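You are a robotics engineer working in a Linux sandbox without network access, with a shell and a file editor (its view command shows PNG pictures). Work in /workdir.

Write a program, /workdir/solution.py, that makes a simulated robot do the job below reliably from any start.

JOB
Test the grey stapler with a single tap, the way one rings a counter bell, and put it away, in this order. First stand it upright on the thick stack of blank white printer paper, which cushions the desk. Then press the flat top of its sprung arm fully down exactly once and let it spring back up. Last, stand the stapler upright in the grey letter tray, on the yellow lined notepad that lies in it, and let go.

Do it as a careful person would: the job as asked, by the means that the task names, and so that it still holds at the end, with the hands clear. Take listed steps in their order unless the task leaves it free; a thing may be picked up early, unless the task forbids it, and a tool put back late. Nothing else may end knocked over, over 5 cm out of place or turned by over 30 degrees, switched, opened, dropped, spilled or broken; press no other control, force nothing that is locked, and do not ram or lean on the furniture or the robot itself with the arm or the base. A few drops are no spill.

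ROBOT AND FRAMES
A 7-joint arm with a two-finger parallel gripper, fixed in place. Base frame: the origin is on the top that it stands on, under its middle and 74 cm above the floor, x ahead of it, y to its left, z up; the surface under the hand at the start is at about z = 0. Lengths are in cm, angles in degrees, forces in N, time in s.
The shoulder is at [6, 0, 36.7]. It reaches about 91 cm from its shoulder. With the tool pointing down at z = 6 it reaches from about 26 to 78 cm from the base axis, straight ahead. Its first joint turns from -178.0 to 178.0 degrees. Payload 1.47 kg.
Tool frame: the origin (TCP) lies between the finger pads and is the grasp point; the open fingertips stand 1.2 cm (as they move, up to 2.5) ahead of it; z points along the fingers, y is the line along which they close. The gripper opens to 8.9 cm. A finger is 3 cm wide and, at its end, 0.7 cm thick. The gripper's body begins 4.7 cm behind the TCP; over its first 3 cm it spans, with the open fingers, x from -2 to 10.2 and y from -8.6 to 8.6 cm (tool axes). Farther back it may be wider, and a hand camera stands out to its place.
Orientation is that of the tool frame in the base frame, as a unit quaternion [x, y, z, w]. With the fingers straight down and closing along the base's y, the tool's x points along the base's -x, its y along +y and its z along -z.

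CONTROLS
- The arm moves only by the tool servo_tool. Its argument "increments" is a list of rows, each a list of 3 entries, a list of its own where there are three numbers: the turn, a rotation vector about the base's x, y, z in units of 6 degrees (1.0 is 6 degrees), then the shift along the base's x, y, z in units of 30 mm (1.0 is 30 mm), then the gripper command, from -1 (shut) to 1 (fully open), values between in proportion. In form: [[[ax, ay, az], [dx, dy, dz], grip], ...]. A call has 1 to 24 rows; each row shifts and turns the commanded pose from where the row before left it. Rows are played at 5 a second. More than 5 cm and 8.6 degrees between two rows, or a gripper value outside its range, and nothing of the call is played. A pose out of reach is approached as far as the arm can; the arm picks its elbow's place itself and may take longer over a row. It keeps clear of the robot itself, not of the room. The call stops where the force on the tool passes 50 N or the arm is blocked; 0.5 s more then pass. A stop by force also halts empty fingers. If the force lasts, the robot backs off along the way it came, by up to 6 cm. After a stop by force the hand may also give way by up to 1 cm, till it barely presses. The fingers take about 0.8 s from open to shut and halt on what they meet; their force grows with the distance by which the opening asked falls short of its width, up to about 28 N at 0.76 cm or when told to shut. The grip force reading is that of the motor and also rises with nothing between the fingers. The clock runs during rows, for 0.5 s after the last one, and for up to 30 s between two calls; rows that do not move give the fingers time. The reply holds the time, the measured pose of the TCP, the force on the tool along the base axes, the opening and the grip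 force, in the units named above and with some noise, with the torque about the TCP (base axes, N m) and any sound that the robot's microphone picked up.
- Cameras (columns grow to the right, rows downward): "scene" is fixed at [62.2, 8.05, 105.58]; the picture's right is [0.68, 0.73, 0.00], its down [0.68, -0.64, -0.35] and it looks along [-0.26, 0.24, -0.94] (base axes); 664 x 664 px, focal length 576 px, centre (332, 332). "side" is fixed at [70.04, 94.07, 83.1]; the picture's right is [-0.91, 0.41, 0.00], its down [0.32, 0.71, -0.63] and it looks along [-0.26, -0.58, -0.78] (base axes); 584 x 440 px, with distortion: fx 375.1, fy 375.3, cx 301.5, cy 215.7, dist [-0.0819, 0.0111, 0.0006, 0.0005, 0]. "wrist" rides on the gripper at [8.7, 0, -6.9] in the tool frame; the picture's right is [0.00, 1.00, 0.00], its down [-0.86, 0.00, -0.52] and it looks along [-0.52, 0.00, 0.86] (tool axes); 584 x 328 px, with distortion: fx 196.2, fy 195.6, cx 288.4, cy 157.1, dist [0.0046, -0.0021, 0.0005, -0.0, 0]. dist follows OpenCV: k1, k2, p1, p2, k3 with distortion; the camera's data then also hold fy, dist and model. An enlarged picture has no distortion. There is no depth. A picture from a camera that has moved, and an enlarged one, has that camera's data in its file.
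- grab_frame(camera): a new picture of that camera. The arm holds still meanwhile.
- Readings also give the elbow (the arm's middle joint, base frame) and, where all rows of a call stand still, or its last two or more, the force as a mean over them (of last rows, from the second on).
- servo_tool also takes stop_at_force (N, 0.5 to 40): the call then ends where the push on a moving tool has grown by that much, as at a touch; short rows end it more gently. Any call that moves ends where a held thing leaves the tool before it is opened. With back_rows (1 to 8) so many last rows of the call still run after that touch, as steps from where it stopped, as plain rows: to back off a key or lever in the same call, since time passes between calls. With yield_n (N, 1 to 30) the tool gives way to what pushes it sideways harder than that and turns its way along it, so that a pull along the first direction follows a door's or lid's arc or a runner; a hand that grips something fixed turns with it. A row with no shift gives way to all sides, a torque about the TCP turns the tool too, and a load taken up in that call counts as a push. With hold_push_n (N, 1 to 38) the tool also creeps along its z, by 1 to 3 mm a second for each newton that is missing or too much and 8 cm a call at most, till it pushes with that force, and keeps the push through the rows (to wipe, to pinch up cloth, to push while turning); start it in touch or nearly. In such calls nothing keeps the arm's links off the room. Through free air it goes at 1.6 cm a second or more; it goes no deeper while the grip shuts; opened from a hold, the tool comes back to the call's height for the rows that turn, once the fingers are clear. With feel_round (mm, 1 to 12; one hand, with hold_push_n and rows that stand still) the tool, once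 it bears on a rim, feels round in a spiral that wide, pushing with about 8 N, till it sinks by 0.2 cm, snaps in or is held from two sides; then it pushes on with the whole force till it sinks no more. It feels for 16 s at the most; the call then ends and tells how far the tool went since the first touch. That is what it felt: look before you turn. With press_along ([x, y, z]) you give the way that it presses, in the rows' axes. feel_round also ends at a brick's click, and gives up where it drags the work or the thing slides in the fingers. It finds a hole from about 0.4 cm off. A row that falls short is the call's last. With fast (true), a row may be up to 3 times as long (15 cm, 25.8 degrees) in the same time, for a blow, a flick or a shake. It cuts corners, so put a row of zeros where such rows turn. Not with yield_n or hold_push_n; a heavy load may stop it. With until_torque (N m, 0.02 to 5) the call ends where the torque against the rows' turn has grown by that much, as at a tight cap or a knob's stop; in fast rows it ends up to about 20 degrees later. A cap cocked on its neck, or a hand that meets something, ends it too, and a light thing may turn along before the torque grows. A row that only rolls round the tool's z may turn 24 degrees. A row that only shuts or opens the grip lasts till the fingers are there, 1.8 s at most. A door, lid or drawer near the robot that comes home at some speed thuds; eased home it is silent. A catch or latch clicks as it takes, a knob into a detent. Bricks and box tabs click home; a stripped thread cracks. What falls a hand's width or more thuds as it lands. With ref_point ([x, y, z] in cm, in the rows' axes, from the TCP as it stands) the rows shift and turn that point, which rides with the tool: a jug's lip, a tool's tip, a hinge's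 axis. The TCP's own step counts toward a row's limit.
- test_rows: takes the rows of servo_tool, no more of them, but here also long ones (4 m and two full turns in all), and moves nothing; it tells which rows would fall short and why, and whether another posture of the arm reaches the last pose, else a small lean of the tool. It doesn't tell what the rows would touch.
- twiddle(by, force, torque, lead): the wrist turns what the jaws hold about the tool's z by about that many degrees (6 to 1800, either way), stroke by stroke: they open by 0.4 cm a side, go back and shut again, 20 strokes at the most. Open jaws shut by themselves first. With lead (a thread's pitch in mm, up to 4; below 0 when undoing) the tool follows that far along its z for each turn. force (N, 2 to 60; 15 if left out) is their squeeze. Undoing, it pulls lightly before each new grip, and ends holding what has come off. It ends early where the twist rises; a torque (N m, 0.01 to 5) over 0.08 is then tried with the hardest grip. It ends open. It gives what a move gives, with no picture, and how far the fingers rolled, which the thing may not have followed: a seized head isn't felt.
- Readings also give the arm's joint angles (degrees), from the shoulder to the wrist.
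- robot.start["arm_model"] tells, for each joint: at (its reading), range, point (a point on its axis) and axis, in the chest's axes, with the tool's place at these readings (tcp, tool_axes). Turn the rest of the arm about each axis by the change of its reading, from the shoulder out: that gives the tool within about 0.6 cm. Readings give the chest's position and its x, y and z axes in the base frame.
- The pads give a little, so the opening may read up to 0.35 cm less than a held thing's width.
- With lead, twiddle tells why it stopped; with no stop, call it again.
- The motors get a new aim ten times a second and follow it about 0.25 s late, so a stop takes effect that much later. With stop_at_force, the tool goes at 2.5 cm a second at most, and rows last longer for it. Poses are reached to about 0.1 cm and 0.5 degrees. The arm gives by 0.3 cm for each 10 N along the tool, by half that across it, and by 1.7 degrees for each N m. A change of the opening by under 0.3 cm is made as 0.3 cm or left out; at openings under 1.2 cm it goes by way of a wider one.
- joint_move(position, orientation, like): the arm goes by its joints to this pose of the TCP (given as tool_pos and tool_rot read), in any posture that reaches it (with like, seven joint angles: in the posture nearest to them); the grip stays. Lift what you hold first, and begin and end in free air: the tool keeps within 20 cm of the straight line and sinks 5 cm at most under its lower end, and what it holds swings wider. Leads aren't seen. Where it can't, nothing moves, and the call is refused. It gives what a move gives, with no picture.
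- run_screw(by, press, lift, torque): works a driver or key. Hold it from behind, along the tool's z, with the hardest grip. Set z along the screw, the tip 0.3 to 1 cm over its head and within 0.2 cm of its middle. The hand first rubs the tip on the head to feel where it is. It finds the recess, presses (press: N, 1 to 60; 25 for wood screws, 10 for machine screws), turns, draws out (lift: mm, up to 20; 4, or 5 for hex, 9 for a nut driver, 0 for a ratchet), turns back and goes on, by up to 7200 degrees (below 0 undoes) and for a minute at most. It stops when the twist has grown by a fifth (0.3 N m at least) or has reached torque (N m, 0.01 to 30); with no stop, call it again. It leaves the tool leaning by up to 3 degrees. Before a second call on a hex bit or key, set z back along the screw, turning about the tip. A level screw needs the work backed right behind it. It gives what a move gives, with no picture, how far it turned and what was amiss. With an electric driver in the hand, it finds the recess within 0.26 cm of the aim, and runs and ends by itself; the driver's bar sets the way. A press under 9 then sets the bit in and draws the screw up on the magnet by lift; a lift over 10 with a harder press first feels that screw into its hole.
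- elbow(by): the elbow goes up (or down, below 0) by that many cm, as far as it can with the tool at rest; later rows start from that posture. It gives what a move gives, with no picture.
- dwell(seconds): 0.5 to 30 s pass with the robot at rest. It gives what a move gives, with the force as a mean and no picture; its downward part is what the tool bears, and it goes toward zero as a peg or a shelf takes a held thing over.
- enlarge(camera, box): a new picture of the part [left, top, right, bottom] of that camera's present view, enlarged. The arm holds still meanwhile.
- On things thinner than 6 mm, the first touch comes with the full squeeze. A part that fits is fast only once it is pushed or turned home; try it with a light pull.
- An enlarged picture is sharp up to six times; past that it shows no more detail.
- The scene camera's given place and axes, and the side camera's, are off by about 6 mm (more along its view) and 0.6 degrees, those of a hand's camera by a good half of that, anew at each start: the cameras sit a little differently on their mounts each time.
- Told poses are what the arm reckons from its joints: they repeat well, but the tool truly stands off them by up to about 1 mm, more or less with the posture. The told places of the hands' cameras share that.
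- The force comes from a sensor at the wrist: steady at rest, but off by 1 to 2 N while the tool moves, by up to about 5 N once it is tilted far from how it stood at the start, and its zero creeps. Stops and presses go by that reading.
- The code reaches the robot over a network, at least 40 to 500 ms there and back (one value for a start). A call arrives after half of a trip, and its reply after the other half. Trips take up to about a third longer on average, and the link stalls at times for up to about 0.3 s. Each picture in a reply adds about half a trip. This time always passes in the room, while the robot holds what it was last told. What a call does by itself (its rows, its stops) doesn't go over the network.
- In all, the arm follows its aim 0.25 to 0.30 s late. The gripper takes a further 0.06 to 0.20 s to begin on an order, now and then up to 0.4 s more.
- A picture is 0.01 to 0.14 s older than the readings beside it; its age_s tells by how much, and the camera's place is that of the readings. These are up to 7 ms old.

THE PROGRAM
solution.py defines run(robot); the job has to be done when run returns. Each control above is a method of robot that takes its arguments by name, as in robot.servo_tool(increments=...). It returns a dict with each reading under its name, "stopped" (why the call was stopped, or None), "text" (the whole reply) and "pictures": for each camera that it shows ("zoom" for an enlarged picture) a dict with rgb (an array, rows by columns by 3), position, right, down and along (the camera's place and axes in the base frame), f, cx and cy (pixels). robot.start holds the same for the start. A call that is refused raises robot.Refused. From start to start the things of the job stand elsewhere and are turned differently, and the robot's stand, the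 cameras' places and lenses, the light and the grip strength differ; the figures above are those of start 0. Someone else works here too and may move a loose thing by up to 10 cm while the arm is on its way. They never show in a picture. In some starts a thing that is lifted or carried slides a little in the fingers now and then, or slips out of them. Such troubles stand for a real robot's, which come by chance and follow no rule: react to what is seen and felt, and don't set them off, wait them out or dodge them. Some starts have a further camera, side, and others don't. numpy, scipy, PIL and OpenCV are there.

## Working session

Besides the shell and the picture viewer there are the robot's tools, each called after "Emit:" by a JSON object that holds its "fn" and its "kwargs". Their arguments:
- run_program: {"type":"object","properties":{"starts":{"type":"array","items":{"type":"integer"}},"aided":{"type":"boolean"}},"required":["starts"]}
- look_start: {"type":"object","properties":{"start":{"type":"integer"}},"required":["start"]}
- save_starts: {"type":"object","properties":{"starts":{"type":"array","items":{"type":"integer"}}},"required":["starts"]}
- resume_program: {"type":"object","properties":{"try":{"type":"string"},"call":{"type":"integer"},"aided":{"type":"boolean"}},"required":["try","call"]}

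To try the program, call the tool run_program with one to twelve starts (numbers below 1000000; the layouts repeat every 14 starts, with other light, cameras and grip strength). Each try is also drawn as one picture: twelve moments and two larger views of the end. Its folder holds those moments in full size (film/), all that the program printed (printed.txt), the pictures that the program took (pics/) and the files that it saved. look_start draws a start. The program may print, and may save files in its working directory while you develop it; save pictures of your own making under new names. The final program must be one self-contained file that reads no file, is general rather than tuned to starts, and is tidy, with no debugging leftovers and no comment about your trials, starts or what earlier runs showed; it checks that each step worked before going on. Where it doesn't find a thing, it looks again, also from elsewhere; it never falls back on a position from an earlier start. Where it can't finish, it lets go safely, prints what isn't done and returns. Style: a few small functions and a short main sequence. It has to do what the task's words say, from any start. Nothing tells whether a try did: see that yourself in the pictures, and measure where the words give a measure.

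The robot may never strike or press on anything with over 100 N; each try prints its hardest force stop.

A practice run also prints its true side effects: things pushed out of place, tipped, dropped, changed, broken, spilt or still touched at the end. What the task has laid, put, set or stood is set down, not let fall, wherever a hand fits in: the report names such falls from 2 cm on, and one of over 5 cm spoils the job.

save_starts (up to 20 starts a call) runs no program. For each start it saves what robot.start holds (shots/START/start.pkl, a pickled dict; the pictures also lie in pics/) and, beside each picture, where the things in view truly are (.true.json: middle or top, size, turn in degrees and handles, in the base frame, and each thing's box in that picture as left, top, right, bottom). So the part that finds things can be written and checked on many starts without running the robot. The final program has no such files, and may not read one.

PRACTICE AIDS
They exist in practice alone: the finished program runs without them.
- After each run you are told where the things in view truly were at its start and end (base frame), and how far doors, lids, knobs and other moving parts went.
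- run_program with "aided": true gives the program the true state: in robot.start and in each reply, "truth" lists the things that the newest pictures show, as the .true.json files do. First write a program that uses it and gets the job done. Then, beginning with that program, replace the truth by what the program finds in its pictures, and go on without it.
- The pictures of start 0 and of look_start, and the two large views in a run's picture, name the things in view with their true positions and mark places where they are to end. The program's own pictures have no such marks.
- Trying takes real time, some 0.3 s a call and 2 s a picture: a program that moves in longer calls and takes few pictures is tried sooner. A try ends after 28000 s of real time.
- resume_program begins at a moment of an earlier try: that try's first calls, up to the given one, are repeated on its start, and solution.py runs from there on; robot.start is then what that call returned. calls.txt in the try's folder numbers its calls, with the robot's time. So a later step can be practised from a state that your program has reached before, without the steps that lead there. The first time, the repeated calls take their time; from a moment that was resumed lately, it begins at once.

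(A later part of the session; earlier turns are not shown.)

```bash
cd /workdir; ls; ls runs; cat dev/build.sh; cat dev/harness.py; cat runs/008_start1/log.txt
```

```text
dev
pics
runs
shots
solution.py
start0
002_start0
003_start0
004_start0
005_start1
005_start2
005_start7
005_start8
008_start1
cd /workdir/dev
if [ "$1" = final ]; then (cat see.py; echo; echo; grep -v '^ *note(' act.py) > ../solution.py; else (cat see.py; echo; echo; cat act.py harness.py) > ../solution.py; fi
python3 -m py_compile ../solution.py; rm -rf ../__pycache__


# ---- development harness ----
import pickle, sys, traceback
_log = open("log.txt", "w"); _recs = []; _last = {}
def _fmt(x):
    if isinstance(x, Pose):
        e = Rotation.from_matrix(x.rot).as_euler("ZYX", degrees=True)
        return f"<{np.round(x.pos,1).tolist()} {np.round(e).astype(int).tolist()} {x.score:.2f}>"
    return str(x)
def note(*a):
    print("  #", *map(_fmt, a), file=_log, flush=True)
def _truth():
    q = _last.get("stapler"); p = _last.get("printer paper stack")
    return (f"S{q['centre']} y{q['yaw']:.0f} t{q['tilt']} arm {_last.get('stapler arm',{}).get('now')}" if q else "") + (f" P{p['centre'][:2]}" if p else "")
class _Spy:
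    def __init__(s, r): s.r = r; s.start = r.start; s.Refused = r.Refused; s.n = 0
    def __getattr__(s, name):
        def call(**k):
            t = getattr(s.r, name)(**k); s.n += 1
            _last.update({x["name"]: x for x in t.get("truth", [])})
            f = sys._getframe(1); who = []
            while f and f.f_code.co_name not in ("run", "_run"): who.append(f.f_code.co_name); f = f.f_back
            who = ">".join(w for w in who[::-1] if w not in ("play", "stand_on", "<listcomp>"))
            if name == "grab_frame":
                _recs.append(dict(n=s.n, who=who, cam=k["camera"], pic=t["pictures"][k["camera"]], st=s.st if hasattr(s, "st") else {a: b for a, b in s.start.items() if a != "pictures"},
                                  truth={a: b for a, b in _last.items() if a in ("stapler", "stapler arm", "printer paper stack", "letter tray", "notepad")}))
                print(s.n, who, k["camera"], file=_log, flush=True)
            elif "tool_pos" in t:
                s.st = {a: b for a, b in t.items() if a not in ("pictures", "truth")}
                e = Rotation.from_quat(t["tool_rot"]).as_euler("ZYX", degrees=True)
                print(s.n, who, t["time"], np.round(t["tool_pos"], 1).tolist(), f"h{e[0]:.0f} l{-e[1]:.0f} r{wrap(e[2]-180):.0f}", "F", t["contact_force"], "g", t["finger_gap"], _truth(),
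                      "J", np.round(t["joint angles"]).astype(int).tolist(), (t["stopped"] or "")[:70], t.get("heard", ""), file=_log, flush=True)
            return t
        return call
_spot = spot_thing
def spot_thing(view, desk, thing, *a, **k):
    r = _spot(view, desk, thing, *a, **k); note("spot", NAMES[thing], r); return r
_run = run
def run(robot):
    try: _run(_Spy(robot))
    except Exception:
        traceback.print_exc(file=_log); _log.flush(); raise
    finally:
        for r in _recs: r["pic"] = dict(r["pic"], rgb=cv2.imencode(".png", r["pic"]["rgb"])[1])
        pickle.dump(_recs, open("recs.pkl", "wb"))
1 locate>guesses>look scene
  # spot notepad <[59.6, 55.3, 1.2] [138, 0, 0] 0.66>
2 locate>guesses>look side
  # spot notepad <[59.1, 53.7, 1.2] [138, 0, 0] 0.33>
3 locate>guesses>look wrist
  # spot notepad None
4 locate>look_down_on>move 6.3 [54.5, 50.0, 19.9] h46 l27 r0 F [-0.1, 0.2, -0.5] g 8.89 S[24.5, 29.6, 1.6] y-54 t0 arm -0.0 P[43.8, 33.9] J [57, 38, -12, 97, 18, 19, -13]  
5 locate>look_down_on>look wrist
  # spot notepad <[58.4, 54.3, 1.2] [138, 0, 0] 0.68>
6 locate>guesses>look scene
  # spot paper stack <[35.5, 47.6, 1.2] [45, 0, 0] 0.39>
7 locate>guesses>look side
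  # spot paper stack <[44.4, 33.4, 1.2] [45, 0, 0] 0.88>
8 locate>guesses>look wrist
  # spot paper stack <[82.4, 30.3, 1.2] [134, 0, 0] 0.41>
9 locate>look_down_on>move 11.2 [45.4, 34.4, 20.0] h41 l1 r0 F [-0.3, -0.2, -0.2] g 8.89 S[24.5, 29.6, 1.6] y-54 t0 arm -0.0 P[43.8, 33.9] J [61, 20, -21, 115, 10, 46, -7]  
10 locate>look_down_on>look wrist
  # spot paper stack <[43.6, 33.8, 1.2] [46, 0, 0] 0.85>
11 locate>guesses>look scene
  # spot stapler <[25.9, 30.7, 0.0] [126, 0, 0] 0.67>
12 locate>guesses>look side
  # spot stapler <[25.1, 29.2, 0.0] [126, 0, 0] 0.75>
13 locate>guesses>look wrist
  # spot stapler <[24.0, 29.1, 0.0] [129, 0, 0] 0.57>
14 locate>look_down_on>move 17.5 [26.1, 30.5, 19.9] h57 l0 r-0 F [-0.2, -0.1, -0.4] g 8.89 S[24.5, 29.6, 1.6] y-54 t0 arm -0.0 P[43.8, 33.9] J [69, -8, -13, 149, -3, 39, 2]  
15 locate>look_down_on>look wrist
  # spot stapler <[24.4, 29.4, 0.0] [127, 0, 0] 0.70>
16 pick_up>grip 19.4 [26.1, 30.5, 19.9] h57 l0 r-0 F [-0.2, 0.0, -0.4] g 6.01 S[24.5, 29.6, 1.6] y-54 t0 arm -0.0 P[43.8, 33.9] J [69, -8, -13, 149, -3, 39, 2]  
17 pick_up>move 22.0 [24.4, 29.4, 9.8] h127 l-0 r0 F [0.0, -0.1, -0.1] g 6.01 S[24.5, 29.6, 1.6] y-54 t0 arm -0.0 P[43.8, 33.9] J [74, 9, -14, 154, 7, 18, -74]  
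18 pick_up>still_there>look wrist
  # spot stapler <[24.6, 29.5, 0.0] [127, 0, 0] 0.64>
19 pick_up>move 26.7 [24.3, 29.4, 4.2] h127 l-0 r-0 F [0.0, -0.1, -0.1] g 6.01 S[24.5, 29.6, 1.6] y-54 t0 arm -0.0 P[43.8, 33.9] J [67, 22, -6, 152, 14, 7, -79]  
20 pick_up>still_there>look wrist
  # spot stapler <[24.6, 29.6, 0.0] [127, 0, 0] 0.48>
21 pick_up>grip 28.4 [24.4, 29.4, 4.3] h127 l-0 r-0 F [0.1, -0.1, 0.1] g 3.51 S[24.4, 29.5, 1.6] y-54 t2 arm 0.0 P[43.8, 33.9] J [67, 22, -5, 152, 14, 7, -79]  
22 pick_up>settle_in_hand>look wrist
23 deliver>carry>move 29.6 [24.2, 29.4, 7.5] h127 l-0 r-0 F [-0.2, -0.3, -2.7] g 3.51 S[24.3, 29.5, 4.9] y-54 t2 arm -0.0 P[43.8, 33.9] J [71, 14, -10, 154, 10, 13, -76]  
24 deliver>carry>move 32.6 [43.8, 33.9, 7.4] h46 l-0 r0 F [0.0, 0.1, -2.8] g 3.51 S[44.0, 33.9, 4.8] y-135 t1 arm -0.0 P[43.8, 33.9] J [69, 36, -26, 118, 30, 33, -25]  
25 deliver>look wrist
  # spot paper stack <[43.6, 33.7, 1.2] [46, 0, 0] 0.63>
  # deliver <[-0.3, 0.0, 4.5] [0, -4, -180] 0.53> <[43.6, 33.7, 1.2] [46, 0, 0] 0.63>
26 deliver>carry>move 33.8 [43.8, 33.9, 8.3] h46 l-0 r0 F [-0.6, 0.1, -2.8] g 3.51 S[43.9, 33.9, 5.7] y-134 t1 arm -0.0 P[43.8, 33.9] J [69, 35, -27, 118, 29, 33, -24]  
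27 deliver>carry>move 34.6 [43.7, 33.7, 7.8] h46 l4 r-0 F [-0.3, -0.2, -2.2] g 3.51 S[44.0, 33.8, 5.2] y-135 t4 arm -0.0 P[43.8, 33.9] J [69, 34, -25, 122, 32, 26, -26]  
28 deliver>look wrist
  # spot paper stack <[43.7, 33.8, 1.2] [46, 0, 0] 0.65>
  # deliver <[-0.3, -0.0, 5.2] [0, -14, -180] 0.44> <[43.7, 33.8, 1.2] [46, 0, 0] 0.65>
29 deliver>carry>move 35.8 [43.6, 33.7, 9.7] h46 l4 r0 F [-0.3, 0.1, -2.8] g 3.51 S[43.8, 33.8, 7.1] y-135 t4 arm -0.0 P[43.8, 33.9] J [70, 31, -27, 123, 30, 28, -26]  
30 deliver>carry>move 37.5 [42.9, 33.1, 8.4] h46 l14 r0 F [-0.3, -0.3, -2.4] g 3.51 S[43.5, 33.5, 5.9] y-134 t14 arm -0.0 P[43.8, 33.9] J [61, 29, -14, 132, 43, 9, -38]  
31 deliver>look wrist
  # spot paper stack <[43.7, 33.8, 1.2] [45, 0, 0] 0.54>
  # deliver <[-1.2, -0.0, 6.3] [0, -27, -180] 0.50> <[43.7, 33.8, 1.2] [45, 0, 0] 0.54>
32 deliver>carry>move 39.7 [43.0, 33.1, 11.3] h46 l14 r0 F [0.0, -0.3, -2.6] g 3.51 S[43.6, 33.5, 8.8] y-134 t14 arm -0.0 P[43.8, 33.9] J [66, 24, -20, 133, 37, 13, -33]  
33 deliver>carry>move 40.9 [42.4, 32.4, 9.3] h46 l28 r-0 F [-0.2, 0.3, -1.6] g 3.51 S[43.4, 33.3, 6.8] y-134 t28 arm -0.0 P[43.8, 33.9] J [9, 35, 43, 138, 56, -26, -64]  
34 deliver>look wrist
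  # spot paper stack <[43.7, 33.8, 1.2] [45, 0, 0] 0.66>
  # deliver <[-0.7, -0.0, 6.0] [0, -19, -180] 0.56> <[43.7, 33.8, 1.2] [45, 0, 0] 0.66>
35 deliver>carry>move 42.1 [42.3, 32.4, 9.8] h46 l27 r-0 F [-0.4, -0.1, -2.7] g 3.51 S[43.3, 33.4, 7.2] y-134 t28 arm -0.0 P[43.8, 33.9] J [10, 34, 43, 138, 56, -25, -64]  
36 deliver>carry>move 43.2 [42.7, 33.0, 9.2] h46 l19 r0 F [0.1, 0.2, -2.9] g 3.51 S[43.4, 33.6, 6.4] y-134 t20 arm -0.0 P[43.8, 33.9] J [58, 27, -8, 133, 60, 3, -54]  
37 deliver>look wrist
  # spot paper stack <[43.7, 33.7, 1.2] [46, 0, 0] 0.64>
  # deliver <[-1.0, -0.0, 6.3] [0, -23, -180] 0.48> <[43.7, 33.7, 1.2] [46, 0, 0] 0.64>
38 deliver>let_go>move 45.1 [42.8, 32.9, 8.0] h46 l19 r0 F [-0.2, -0.3, -2.7] g 3.51 S[43.4, 33.5, 5.2] y-134 t19 arm -0.0 P[43.8, 33.9] J [54, 29, -4, 132, 63, 1, -58] stopped in row 5: the force on the tool changed by as much as was aske 
39 deliver>let_go>grip 46.3 [42.8, 32.9, 8.0] h46 l19 r0 F [-0.2, -0.3, -0.5] g 5.95 S[44.1, 34.2, 2.8] y-134 t0 arm -0.0 P[43.8, 34.0] J [54, 29, -4, 132, 63, 1, -58]  
40 deliver>let_go>rise>move 47.7 [42.7, 32.8, 18.0] h46 l19 r0 F [-0.4, -0.3, -0.7] g 5.95 S[44.1, 34.2, 2.8] y-134 t0 arm -0.0 P[43.8, 34.0] J [78, 12, -34, 139, 31, 14, -28]  
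41 locate>look_down_on>move 49.0 [44.7, 34.9, 20.0] h42 l1 r0 F [-0.2, 0.0, -0.3] g 5.95 S[44.1, 34.2, 2.8] y-134 t0 arm -0.0 P[43.8, 34.0] J [80, 24, -41, 115, 21, 48, -14]  
42 locate>look_down_on>look wrist
  # spot stapler <[44.1, 34.0, 1.2] [47, 0, 0] 0.60>
43 pick_up>move 51.0 [44.0, 34.0, 10.9] h47 l-0 r-0 F [-0.2, -0.4, -0.5] g 5.95 S[44.1, 34.2, 2.8] y-134 t0 arm -0.0 P[43.8, 34.0] J [74, 33, -32, 118, 28, 37, -25]  
44 pick_up>still_there>look wrist
  # spot stapler <[43.9, 34.0, 1.2] [47, 0, 0] 0.66>
45 pick_up>move 55.7 [44.0, 34.1, 5.4] h47 l0 r-0 F [-0.1, -0.1, -0.3] g 5.95 S[44.1, 34.2, 2.8] y-134 t0 arm -0.0 P[43.8, 34.0] J [70, 40, -27, 116, 34, 31, -29]  
46 pick_up>still_there>look wrist
  # spot stapler <[43.9, 33.9, 1.2] [46, 0, 0] 0.61>
47 pick_up>grip 57.8 [44.0, 34.0, 5.5] h47 l0 r0 F [-0.5, 0.4, -0.4] g 3.51 S[44.1, 34.1, 2.8] y-133 t0 arm -0.0 P[43.8, 34.0] J [70, 40, -27, 117, 35, 31, -29]  
48 pick_up>settle_in_hand>look wrist
49 deliver>carry>move 59.0 [44.0, 34.0, 7.4] h47 l0 r0 F [-0.4, -0.6, -3.0] g 3.51 S[44.1, 34.1, 4.7] y-133 t0 arm -0.0 P[43.8, 34.0] J [71, 37, -29, 117, 32, 33, -28]  
50 deliver>carry>move 59.9 [43.8, 34.0, 7.5] h46 l0 r0 F [0.0, -0.2, -3.1] g 3.51 S[43.9, 34.0, 4.8] y-134 t0 arm -0.0 P[43.8, 34.0] J [71, 37, -29, 118, 33, 33, -27]  
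51 deliver>look wrist
  # spot paper stack <[43.5, 33.8, 1.2] [46, 0, 0] 0.64>
  # deliver <[-0.2, 0.0, 4.3] [0, -2, 180] 0.61> <[43.5, 33.8, 1.2] [46, 0, 0] 0.64>
52 deliver>lower>move 61.2 [43.7, 33.8, 6.7] h46 l0 r0 F [-0.3, 0.1, -2.6] g 3.51 S[43.8, 33.8, 4.1] y-134 t0 arm -0.0 P[43.8, 34.0] J [71, 38, -28, 118, 33, 32, -28]  
53 deliver>lower>move 63.5 [43.8, 33.8, 5.5] h46 l0 r0 F [-0.6, -0.1, -2.3] g 3.51 S[43.9, 33.8, 2.8] y-134 t0 arm -0.0 P[43.8, 34.0] J [69, 40, -27, 118, 34, 30, -28] stopped in row 8: the force on the tool changed by as much as was aske 
54 deliver>grip 64.7 [43.7, 33.7, 5.5] h46 l0 r0 F [-0.3, -0.1, -0.7] g 5.95 S[43.9, 33.8, 2.8] y-134 t0 arm -0.0 P[43.8, 34.0] J [70, 39, -26, 118, 34, 30, -28]  
55 stands_on>locate>look_down_on>rise>move 66.6 [43.7, 33.8, 18.0] h46 l0 r-0 F [-0.4, -0.6, -0.8] g 5.95 S[43.9, 33.8, 2.8] y-134 t0 arm -0.0 P[43.8, 34.0] J [79, 23, -39, 119, 20, 44, -19]  
56 stands_on>locate>look_down_on>move 67.4 [44.8, 34.6, 19.9] h42 l0 r0 F [-0.2, 0.0, -0.5] g 5.95 S[43.9, 33.8, 2.8] y-134 t0 arm -0.0 P[43.8, 34.0] J [78, 24, -40, 115, 20, 48, -14]  
57 stands_on>locate>look_down_on>look wrist
  # spot stapler <[43.6, 33.7, 1.2] [47, 0, 0] 0.61>
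58 stands_on>locate>look_down_on>move 68.9 [44.7, 34.8, 20.1] h42 l1 r0 F [-0.4, 0.0, -0.4] g 5.95 S[43.9, 33.8, 2.8] y-134 t0 arm -0.0 P[43.8, 34.0] J [79, 23, -40, 115, 20, 47, -14]  
59 stands_on>locate>look_down_on>look wrist
  # spot paper stack <[43.6, 33.8, 1.2] [46, 0, 0] 0.83>
60 tap>move 70.4 [46.3, 36.7, 14.3] h47 l-0 r-0 F [-0.4, -0.4, -0.4] g 5.95 S[43.9, 33.8, 2.8] y-134 t0 arm -0.0 P[43.8, 34.0] J [72, 34, -33, 109, 25, 44, -21]  
61 tap>grip 71.8 [46.3, 36.6, 14.3] h47 l-0 r-0 F [-0.3, -0.5, -0.7] g 0.0 S[43.9, 33.8, 2.8] y-134 t0 arm -0.0 P[43.8, 34.0] J [72, 34, -33, 109, 25, 44, -21]  
62 tap>move 73.6 [46.3, 36.6, 10.4] h47 l-0 r-0 F [-0.1, -0.1, -0.3] g 0.0 S[43.9, 33.8, 2.8] y-134 t0 arm -0.0 P[43.8, 34.0] J [71, 38, -31, 109, 29, 40, -24]  
63 tap>still_there>look wrist
  # spot stapler None
64 tap>move 74.9 [46.3, 36.5, 14.4] h47 l0 r0 F [0.0, -0.3, -0.5] g 0.0 S[43.9, 33.8, 2.8] y-134 t0 arm -0.0 P[43.8, 34.0] J [73, 33, -33, 110, 26, 44, -22]  
65 tap>move 76.7 [46.3, 36.6, 10.5] h47 l0 r0 F [-0.2, 0.0, -0.4] g 0.0 S[43.9, 33.8, 2.8] y-134 t0 arm -0.0 P[43.8, 34.0] J [70, 38, -30, 110, 28, 40, -24]  
66 tap>still_there>look wrist
  # spot stapler None
67 tap>move 78.0 [46.4, 36.7, 14.4] h47 l-0 r-0 F [-0.7, -0.1, -0.9] g 0.0 S[43.9, 33.8, 2.8] y-134 t0 arm -0.0 P[43.8, 34.0] J [73, 34, -34, 109, 26, 44, -22]  
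68 tap>move 79.1 [46.4, 36.6, 10.4] h47 l-0 r0 F [0.1, -0.2, -0.6] g 0.0 S[43.9, 33.8, 2.8] y-134 t0 arm -0.0 P[43.8, 34.0] J [70, 38, -30, 109, 29, 40, -24]  
69 tap>still_there>look wrist
  # spot stapler None
70 tap>move 80.4 [46.3, 36.6, 14.4] h47 l0 r0 F [-0.2, -0.2, -0.7] g 0.0 S[43.9, 33.8, 2.8] y-134 t0 arm -0.0 P[43.8, 34.0] J [72, 33, -33, 110, 25, 44, -21]  
71 tap>move 81.4 [46.4, 36.6, 10.4] h47 l0 r0 F [0.1, -0.1, -0.3] g 0.0 S[43.9, 33.8, 2.8] y-134 t0 arm -0.0 P[43.8, 34.0] J [71, 38, -31, 109, 30, 40, -24]  
72 tap>still_there>look wrist
  # spot stapler None
73 let_go>grip 83.4 [46.4, 36.6, 10.4] h47 l0 r0 F [-0.3, -0.1, -0.7] g 6.01 S[43.9, 33.8, 2.8] y-134 t0 arm -0.0 P[43.8, 34.0] J [71, 38, -31, 109, 30, 40, -24]  
74 let_go>rise>move 84.6 [46.3, 36.6, 18.0] h47 l0 r0 F [-0.4, -0.2, -0.7] g 6.01 S[43.9, 33.8, 2.8] y-134 t0 arm -0.0 P[43.8, 34.0] J [74, 29, -35, 109, 22, 48, -19]  
```

```bash
cd /workdir; cat dev/see.py
```

```text
from collections import namedtuple
from itertools import product

import cv2
import numpy as np
from scipy.spatial.transform import Rotation

UP = np.array([0.0, 0.0, 1.0])
SHOULDER = np.array([6.0, 0.0, 36.7])

# Sheets: length, width and the height of their top (cm).
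Sheet = namedtuple("Sheet", "length width top")
PAPER = Sheet(21.1, 14.9, 1.2)
PAD = Sheet(27.9, 21.6, 1.2)
STAPLER = "stapler"
NAMES = {STAPLER: "stapler", PAPER: "paper stack", PAD: "notepad"}
ANY_SIDE = (0, 90, -90)

# A thing as seen: the middle of its footprint (of its top, for a sheet), its axes, how well it fits.
Pose = namedtuple("Pose", "pos rot score")


def wrap(angle, period=360.0):
    return (angle + period / 2) % period - period / 2


def level(angle):
    return np.array([np.cos(np.radians(angle)), np.sin(np.radians(angle)), 0.0])


def angle_of(vector):
    return np.degrees(np.arctan2(vector[1], vector[0]))


def turned(yaw, pitch=0.0, roll=0.0):
    return Rotation.from_euler("ZYX", [yaw, pitch, roll], degrees=True).as_matrix()


def rounded_ring(half_length, half_width, radius, bulge=0.0):
    a = np.radians(np.linspace(0, 90, 5))
    corner = np.c_[half_length + radius * (np.cos(a) - 1), half_width + radius * (np.sin(a) - 1)]
    quarter = np.vstack([corner, [[0.45 * half_length, half_width + 0.8 * bulge], [0, half_width + bulge]]])
    return np.vstack([quarter * signs for signs in product((1, -1), repeat=2)])


def stapler_shape():
    """Corner points of the grey cover and of the black foot; x points to the nose, z up."""
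    foot, cover = [], []
    for inset, z in ((0.1, 0.0), (0.0, 0.3), (0.0, 0.7), (0.2, 1.0)):
        ring = rounded_ring(7.5 - inset, 1.9 - inset, 1.2 - inset)
        foot.append(np.c_[ring, np.full(len(ring), z)])
    for inset, share in ((0.0, 0.0), (0.0, 0.76), (0.3, 0.93), (0.87, 1.0)):
        ring = rounded_ring(7.11 - inset, 1.63 - inset, 1.07 - inset, 0.08)
        cover.append(np.c_[ring, share * (1.88 - 0.88 * (ring[:, 0] / 7.11) ** 2)])
    return np.vstack(cover) @ turned(0, -7.2).T + [-0.13, 0, 3.73], np.vstack(foot)


COVER, FOOT = stapler_shape()


def hand_shape(gap):
    """Corner points (tool frame) of the convex parts of the hand that its own camera sees."""
    face = gap / 2
    root = np.sqrt(5.5 ** 2 - (face - 0.9) ** 2) - 9.1
    parts = [[(x, y, z) for x in (2.2, -2) for y in (-5.5, 5.5) for z in (-4.3, -6.5)]]
    for side in (1, -1):
        finger = [(face, root + 6.1), (face + 0.7, root + 6.1), (face + 2.2, root + 1.8), (face, root + 1.0)]
        link = [(face + 2.2, root + 2.2), (face + 4.0, root), (face + 3.5, root - 2.5), (face, root - 2.5), (face, root + 2.2)]
        parts += [[(x, side * y, z) for x in (1.6, -1.6) for y, z in ring] for ring in (finger, link)]
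    return [np.array(part) for part in parts]


class View:
    """A picture with its camera."""

    def __init__(self, picture):
        self.camera = picture
        self.eye = np.asarray(picture["position"], float)
        self.axes = np.array([picture[k] for k in ("right", "down", "along")], float)
        log = np.log(cv2.GaussianBlur(picture["rgb"].astype(np.float32), (0, 0), 0.7) + 12)
        self.light = log.mean(axis=2)
        self.yellow = log[..., :2].min(axis=2) - log[..., 2]
        self.clear = np.ones(self.light.shape, np.float32)

    def project(self, points):
        p = (points - self.eye) @ self.axes.T
        xy = p[..., :2] / np.maximum(p[..., 2:], 0.5)
        k1, k2 = self.camera.get("dist", (0, 0))[:2]
        r2 = np.minimum((xy ** 2).sum(axis=-1, keepdims=True), 3.0)
        focal = [self.camera["f"], self.camera.get("fy", self.camera["f"])]
        return xy * (1 + k1 * r2 + k2 * r2 ** 2) * focal + [self.camera["cx"] - 0.5, self.camera["cy"] - 0.5]

    def hide(self, parts, margin=7):
        """Marks what these convex parts cover as unseen."""
        for part in parts:
            hull = cv2.convexHull(np.round(self.project(part)).astype(np.int32))
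            cv2.fillConvexPoly(self.clear, hull, 0)
            cv2.polylines(self.clear, [hull], True, 0, 2 * margin)

    def sample(self, image, pixels):
        pixels = np.atleast_2d(pixels).astype(np.float32)
        grid = pixels if pixels.ndim == 3 else pixels[None]
        border = cv2.BORDER_CONSTANT if image is self.clear else cv2.BORDER_REPLICATE
        return cv2.remap(image, grid, None, cv2.INTER_LINEAR, borderMode=border).reshape(pixels.shape[:-1])

    def pixels_per_cm(self, point):
        return self.camera["f"] / max((point - self.eye) @ self.axes[2], 1.0)


def outline(view, points, count):
    """Evenly spaced points on the outline of a convex part, and its outward normals in the picture."""
    pixels = view.project(points).astype(np.float32)
    ring = cv2.convexHull(pixels, returnPoints=False)[:, 0]
    ring = np.append(ring, ring[0])
    sides = np.diff(pixels[ring], axis=0)
    way = np.append(0, np.cumsum(np.linalg.norm(np.diff(points[ring], axis=0), axis=1)))
    at = (np.arange(count) + 0.5) / count * way[-1]
    side = sides[np.searchsorted(way, at) - 1]
    normals = side[:, ::-1] * [1, -1] / (np.linalg.norm(side, axis=1, keepdims=True) + 1e-9)
    return np.stack([np.interp(at, way, c) for c in points[ring].T], axis=1), normals, pixels[ring]


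def stapler_edges(view, pose):
    """The stapler's visible outline, each point with its polarity (1: darker inside, 0: either)."""
    parts = [outline(view, shape @ pose.rot.T + pose.pos, 72) + (polarity,)
             for shape, polarity in ((COVER, 0), (FOOT, 1))]
    near, far = parts if (view.eye - pose.pos) @ pose.rot[:, 2] > 2 else parts[::-1]
    shown = np.array([cv2.pointPolygonTest(near[2], p, True) < -1 for p in view.project(far[0]).tolist()])
    polarity = np.append(np.full(72, near[3]), np.full(shown.sum(), far[3]))
    return np.vstack([near[0], far[0][shown]]), np.vstack([near[1], far[1][shown]]), polarity


def edge_strength(view, image, pixels, normals, polarity, width, contrast):
    """How clear an edge across each normal is at these pixels (0 to 1), and whether it is seen."""
    step = normals * width
    across = view.sample(image, pixels + step) - view.sample(image, pixels - step)
    along = view.sample(image, pixels + step[..., ::-1] * [1, -1]) - view.sample(image, pixels - step[..., ::-1] * [1, -1])
    rise = np.maximum(np.where(polarity == 0, np.abs(across), across * polarity) - np.abs(along), 0)
    return rise / (rise + contrast), view.sample(view.clear, pixels) > 0.99


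def align(view, image, edges, pose, freedoms, contrast, scales=(1, 0.45, 0.2, 0.08)):
    """Shifts and turns a pose till its outline lies on the picture's edges.

    A freedom is a twist: three shifts (cm) and three turns (degrees) in the base frame, as large as its range.
    """
    freedoms = np.array(freedoms, float)
    steps = np.array(list(product(np.linspace(-1, 1, 9 if len(freedoms) < 4 else 7), repeat=len(freedoms))))
    for scale in scales:
        points, normals, polarity = edges(view, pose)
        pixels = view.project(points)
        moved = [points + t[:3] + np.cross(np.radians(t[3:]), points - pose.pos) for t in freedoms * 0.01]
        gains = np.array([((view.project(m) - pixels) * normals).sum(axis=1) for m in moved]) * 100 * scale
        reach = int(min(np.abs(gains).sum(axis=0).max(), 150)) + 1
        offsets = np.arange(-reach, reach + 0.1, 0.5)
        line = pixels[:, None] + offsets[:, None] * normals[:, None]
        width = max(1.2, np.median(np.abs(gains).max(axis=0)) / 5)
        strength, seen = edge_strength(view, image, line, normals[:, None], polarity[:, None], width, contrast)
        strength = np.where(seen, strength, 0.25)
        index = np.clip(np.round((steps @ gains + reach) * 2).astype(int), 0, len(offsets) - 1)
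        total = strength[np.arange(len(points)), index].mean(axis=1) - 0.002 * (steps ** 2).sum(axis=1)
        twist = steps[total.argmax()] @ freedoms * scale
        pose = Pose(pose.pos + twist[:3], Rotation.from_rotvec(twist[3:], degrees=True).as_matrix() @ pose.rot, 0)
    points, normals, polarity = edges(view, pose)
    strength, seen = edge_strength(view, image, view.project(points), normals, polarity, 1.5, contrast)
    local = (points - pose.pos) @ pose.rot
    end = np.abs(local[:, 0]) > np.abs(local[:, 0]).max() - 0.9
    quarters = [q & seen for s in (1, -1) for q in (end & (s * local[:, 0] > 0), ~end & (s * local[:, 1] > 0))]
    means = [strength[q].mean() + 1e-3 if q.sum() > 2 else 0.35 for q in quarters]
    return pose._replace(score=float(np.prod(means) ** 0.25 * min(1.0, seen.mean() / 0.35)))


def sliding(pose, shift, turn):
    """The freedoms of a thing that rests on a level top."""
    yaw = angle_of(pose.rot[:, 0])
    return [[*level(yaw) * shift, 0, 0, 0], [*level(yaw + 90) * shift, 0, 0, 0], [0, 0, 0, 0, 0, turn]]


CELL = 0.4


def window(image, length, width, along=0.0, across=0.0):
    """Mean of a ground map over a box (cm) that stands off each cell by along and across."""
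    size = [2 * int(s / CELL / 2) + 1 for s in (length, width)]
    shift = np.float32([[1, 0, -along / CELL], [0, 1, -across / CELL]])
    return cv2.warpAffine(cv2.blur(image, size), shift, image.shape[::-1], borderMode=cv2.BORDER_REPLICATE)


def scan(view, images, respond, centre, radius, turn_step, count):
    """The places and turns around centre, in its level plane, at which a filter responds best."""
    half = int((radius + 13) / CELL)
    grid = np.stack(np.meshgrid(*[np.arange(-half, half + 1) * CELL] * 2, [0.0]), axis=-1)[:, :, 0]
    pixels = view.project(grid + centre)
    maps = [view.sample(image, pixels) for image in images]
    inside = np.linalg.norm(grid, axis=-1) <= radius
    found = []
    for yaw in range(0, 180, turn_step):
        turn = cv2.getRotationMatrix2D((half, half), yaw, 1)
        response = respond(*[cv2.warpAffine(m, turn, m.shape, borderMode=cv2.BORDER_REPLICATE) for m in maps])
        rows, cols = np.nonzero(inside & (response >= cv2.dilate(response, np.ones((9, 15)))))
        for k in np.argsort(-response[rows, cols])[:count]:
            found.append(Pose(centre + turned(yaw) @ grid[rows[k], cols[k]], turned(yaw), response[rows[k], cols[k]]))
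    best = []
    for pose in sorted(found, key=lambda p: -p.score):
        if all(np.linalg.norm(pose.pos - b.pos) > 2.5 or abs(pose.rot[:, 0] @ b.rot[:, 0]) < 0.97 for b in best):
            best.append(pose)
            if len(best) == count:
                break
    return best


def grey_bar(light, busy, clear):
    """Responds to a smooth grey bar of the cover's size with sharp edges."""
    rise_x, rise_y = (np.abs(cv2.Sobel(light, -1, *d, ksize=1)) for d in ((1, 0), (0, 1)))
    sharp_x, sharp_y = (cv2.dilate(np.tanh(r / 0.15) * clear + 0.4 * (1 - clear), np.ones(k))
                        for r, k in ((rise_x - rise_y, (1, 3)), (rise_y - rise_x, (2, 1))))
    sides = [window(sharp_y, 12, CELL, 0, s * 1.8 + CELL / 2) for s in (1, -1)]
    ends = [window(sharp_x, CELL, 2, s * 7.1, 0) for s in (1, -1)]
    shade = cv2.dilate(cv2.blur(light, (5, 5)), np.ones((25, 25))) - light
    unlike = np.maximum(busy, (shade < 0.12) | (shade > 1.3)) * clear + 0.3 * (1 - clear)
    return np.minimum(*sides) + sum(sides) / 2 + sum(ends) / 2 - 3 * window(unlike, 12, 2)


def looks_like_stapler(view, pose):
    """From 0 to 1: the cover is smooth, neither black nor brighter than the desk, and the foot is darker."""
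    spots = np.array([(x, y, 4.9 + 0.11 * x) for x in np.linspace(-5.5, 5.5, 23) for y in (-0.5, 0.0, 0.5)])
    pixels = view.project(spots @ pose.rot.T + pose.pos)
    cover = view.sample(view.light, pixels).reshape(23, 3)
    seen = view.sample(view.clear, pixels).reshape(23, 3).min(axis=1) > 0.99
    if seen.sum() < 6:
        return 0.0
    ring = np.array([level(a) for a in range(0, 360, 10)]) * [10, 6, 0] @ turned(angle_of(pose.rot[:, 0])).T
    shade = np.percentile(view.sample(view.light, view.project(ring + pose.pos)), 75) - np.median(cover[seen])
    rough = np.abs(np.diff(cover[seen], axis=0)).mean()
    return float(np.interp(shade, [0, 0.12, 1.2, 1.6], [0, 1, 1, 0]) * np.interp(rough, [0.05, 0.12], [1, 0]))


def fit_stapler(view, pose, shift=1.6, turn=7):
    pose = align(view, view.light, stapler_edges, pose, sliding(pose, shift, turn), 0.1)
    return pose._replace(score=pose.score * looks_like_stapler(view, pose))


def find_stapler(view, centre, radius, rolls=(0,), count=6):
    """The best fitting stapler on the top that holds centre: upright, or rolled on a side."""
    busy = np.clip(cv2.morphologyEx(view.light, cv2.MORPH_GRADIENT, np.ones((3, 3))) / 0.15 - 0.4, 0, 1)
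    fits = []
    for roll in rolls:
        cover, rest = turned(0, 0, roll) @ [0, 0, 4.7], 1.9 * UP * (roll != 0)
        for bar in scan(view, [view.light, busy, view.clear], grey_bar, centre + rest + cover[2] * UP, radius, 6, count):
            for rot in (bar.rot, bar.rot @ turned(180)):
                fits.append(fit_stapler(view, Pose(bar.pos - rot @ cover, rot @ turned(0, 0, roll), 0)))
    return sorted(fits, key=lambda p: -p.score)


def sheet_edges(sheet):
    corners = np.array([(x * sheet.length / 2, y * sheet.width / 2, 0) for x, y in product((1, -1), repeat=2)])
    return lambda view, pose: outline(view, corners @ pose.rot.T + pose.pos, 100)[:2] + (np.full(100, -1),)


def find_sheet(view, sheet, centre, radius):
    """The blank white stack, or the yellow pad: a rectangle that stands out along all four sides."""
    if sheet is PAPER:
        image, contrast = view.light, 0.04
        marks = cv2.morphologyEx(view.light, cv2.MORPH_BLACKHAT, np.ones((7, 7))) > 0.13
        flaws = 25 * (marks | (view.light < np.percentile(view.light, 90) - 0.55) | (view.yellow > np.median(view.yellow) + 0.25))
    else:
        image, contrast = view.yellow, 0.15
        flaws = 1.5 * (view.yellow < np.median(view.yellow[view.yellow < 0.35]) + 0.25)
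    flaws = cv2.blur(flaws * view.clear, (3, 3)).astype(np.float32)

    def respond(image, flaws, clear):
        rise_x, rise_y = (np.tanh(cv2.Sobel(image, -1, *d) / 4 / contrast) * clear for d in ((1, 0), (0, 1)))
        sides = [-s * window(rise_y, sheet.length, CELL, 0, s * sheet.width / 2) for s in (1, -1)]
        sides += [-s * window(rise_x, CELL, sheet.width, s * sheet.length / 2, 0) for s in (1, -1)]
        return sum(sides) / 4 - window(flaws, sheet.length - 2, sheet.width - 2)

    fits = []
    for pose in scan(view, [image, flaws, view.clear], respond, np.append(centre[:2], sheet.top), radius, 3, 3):
        pose = align(view, image, sheet_edges(sheet), pose, sliding(pose, 0.8, 3), contrast, (1, 0.4, 0.15))
        face = np.stack(np.meshgrid(np.linspace(-1, 1, 80) * (sheet.length / 2 - 1), np.linspace(-1, 1, 60) * (sheet.width / 2 - 1), [0.0]), axis=-1)[:, :, 0]
        pixels = view.project(face @ pose.rot.T + pose.pos)
        flawed = view.sample(flaws, pixels) * view.sample(view.clear, pixels)
        fits.append(pose._replace(score=pose.score - flawed.mean()))
    return sorted(fits, key=lambda p: -p.score)
```

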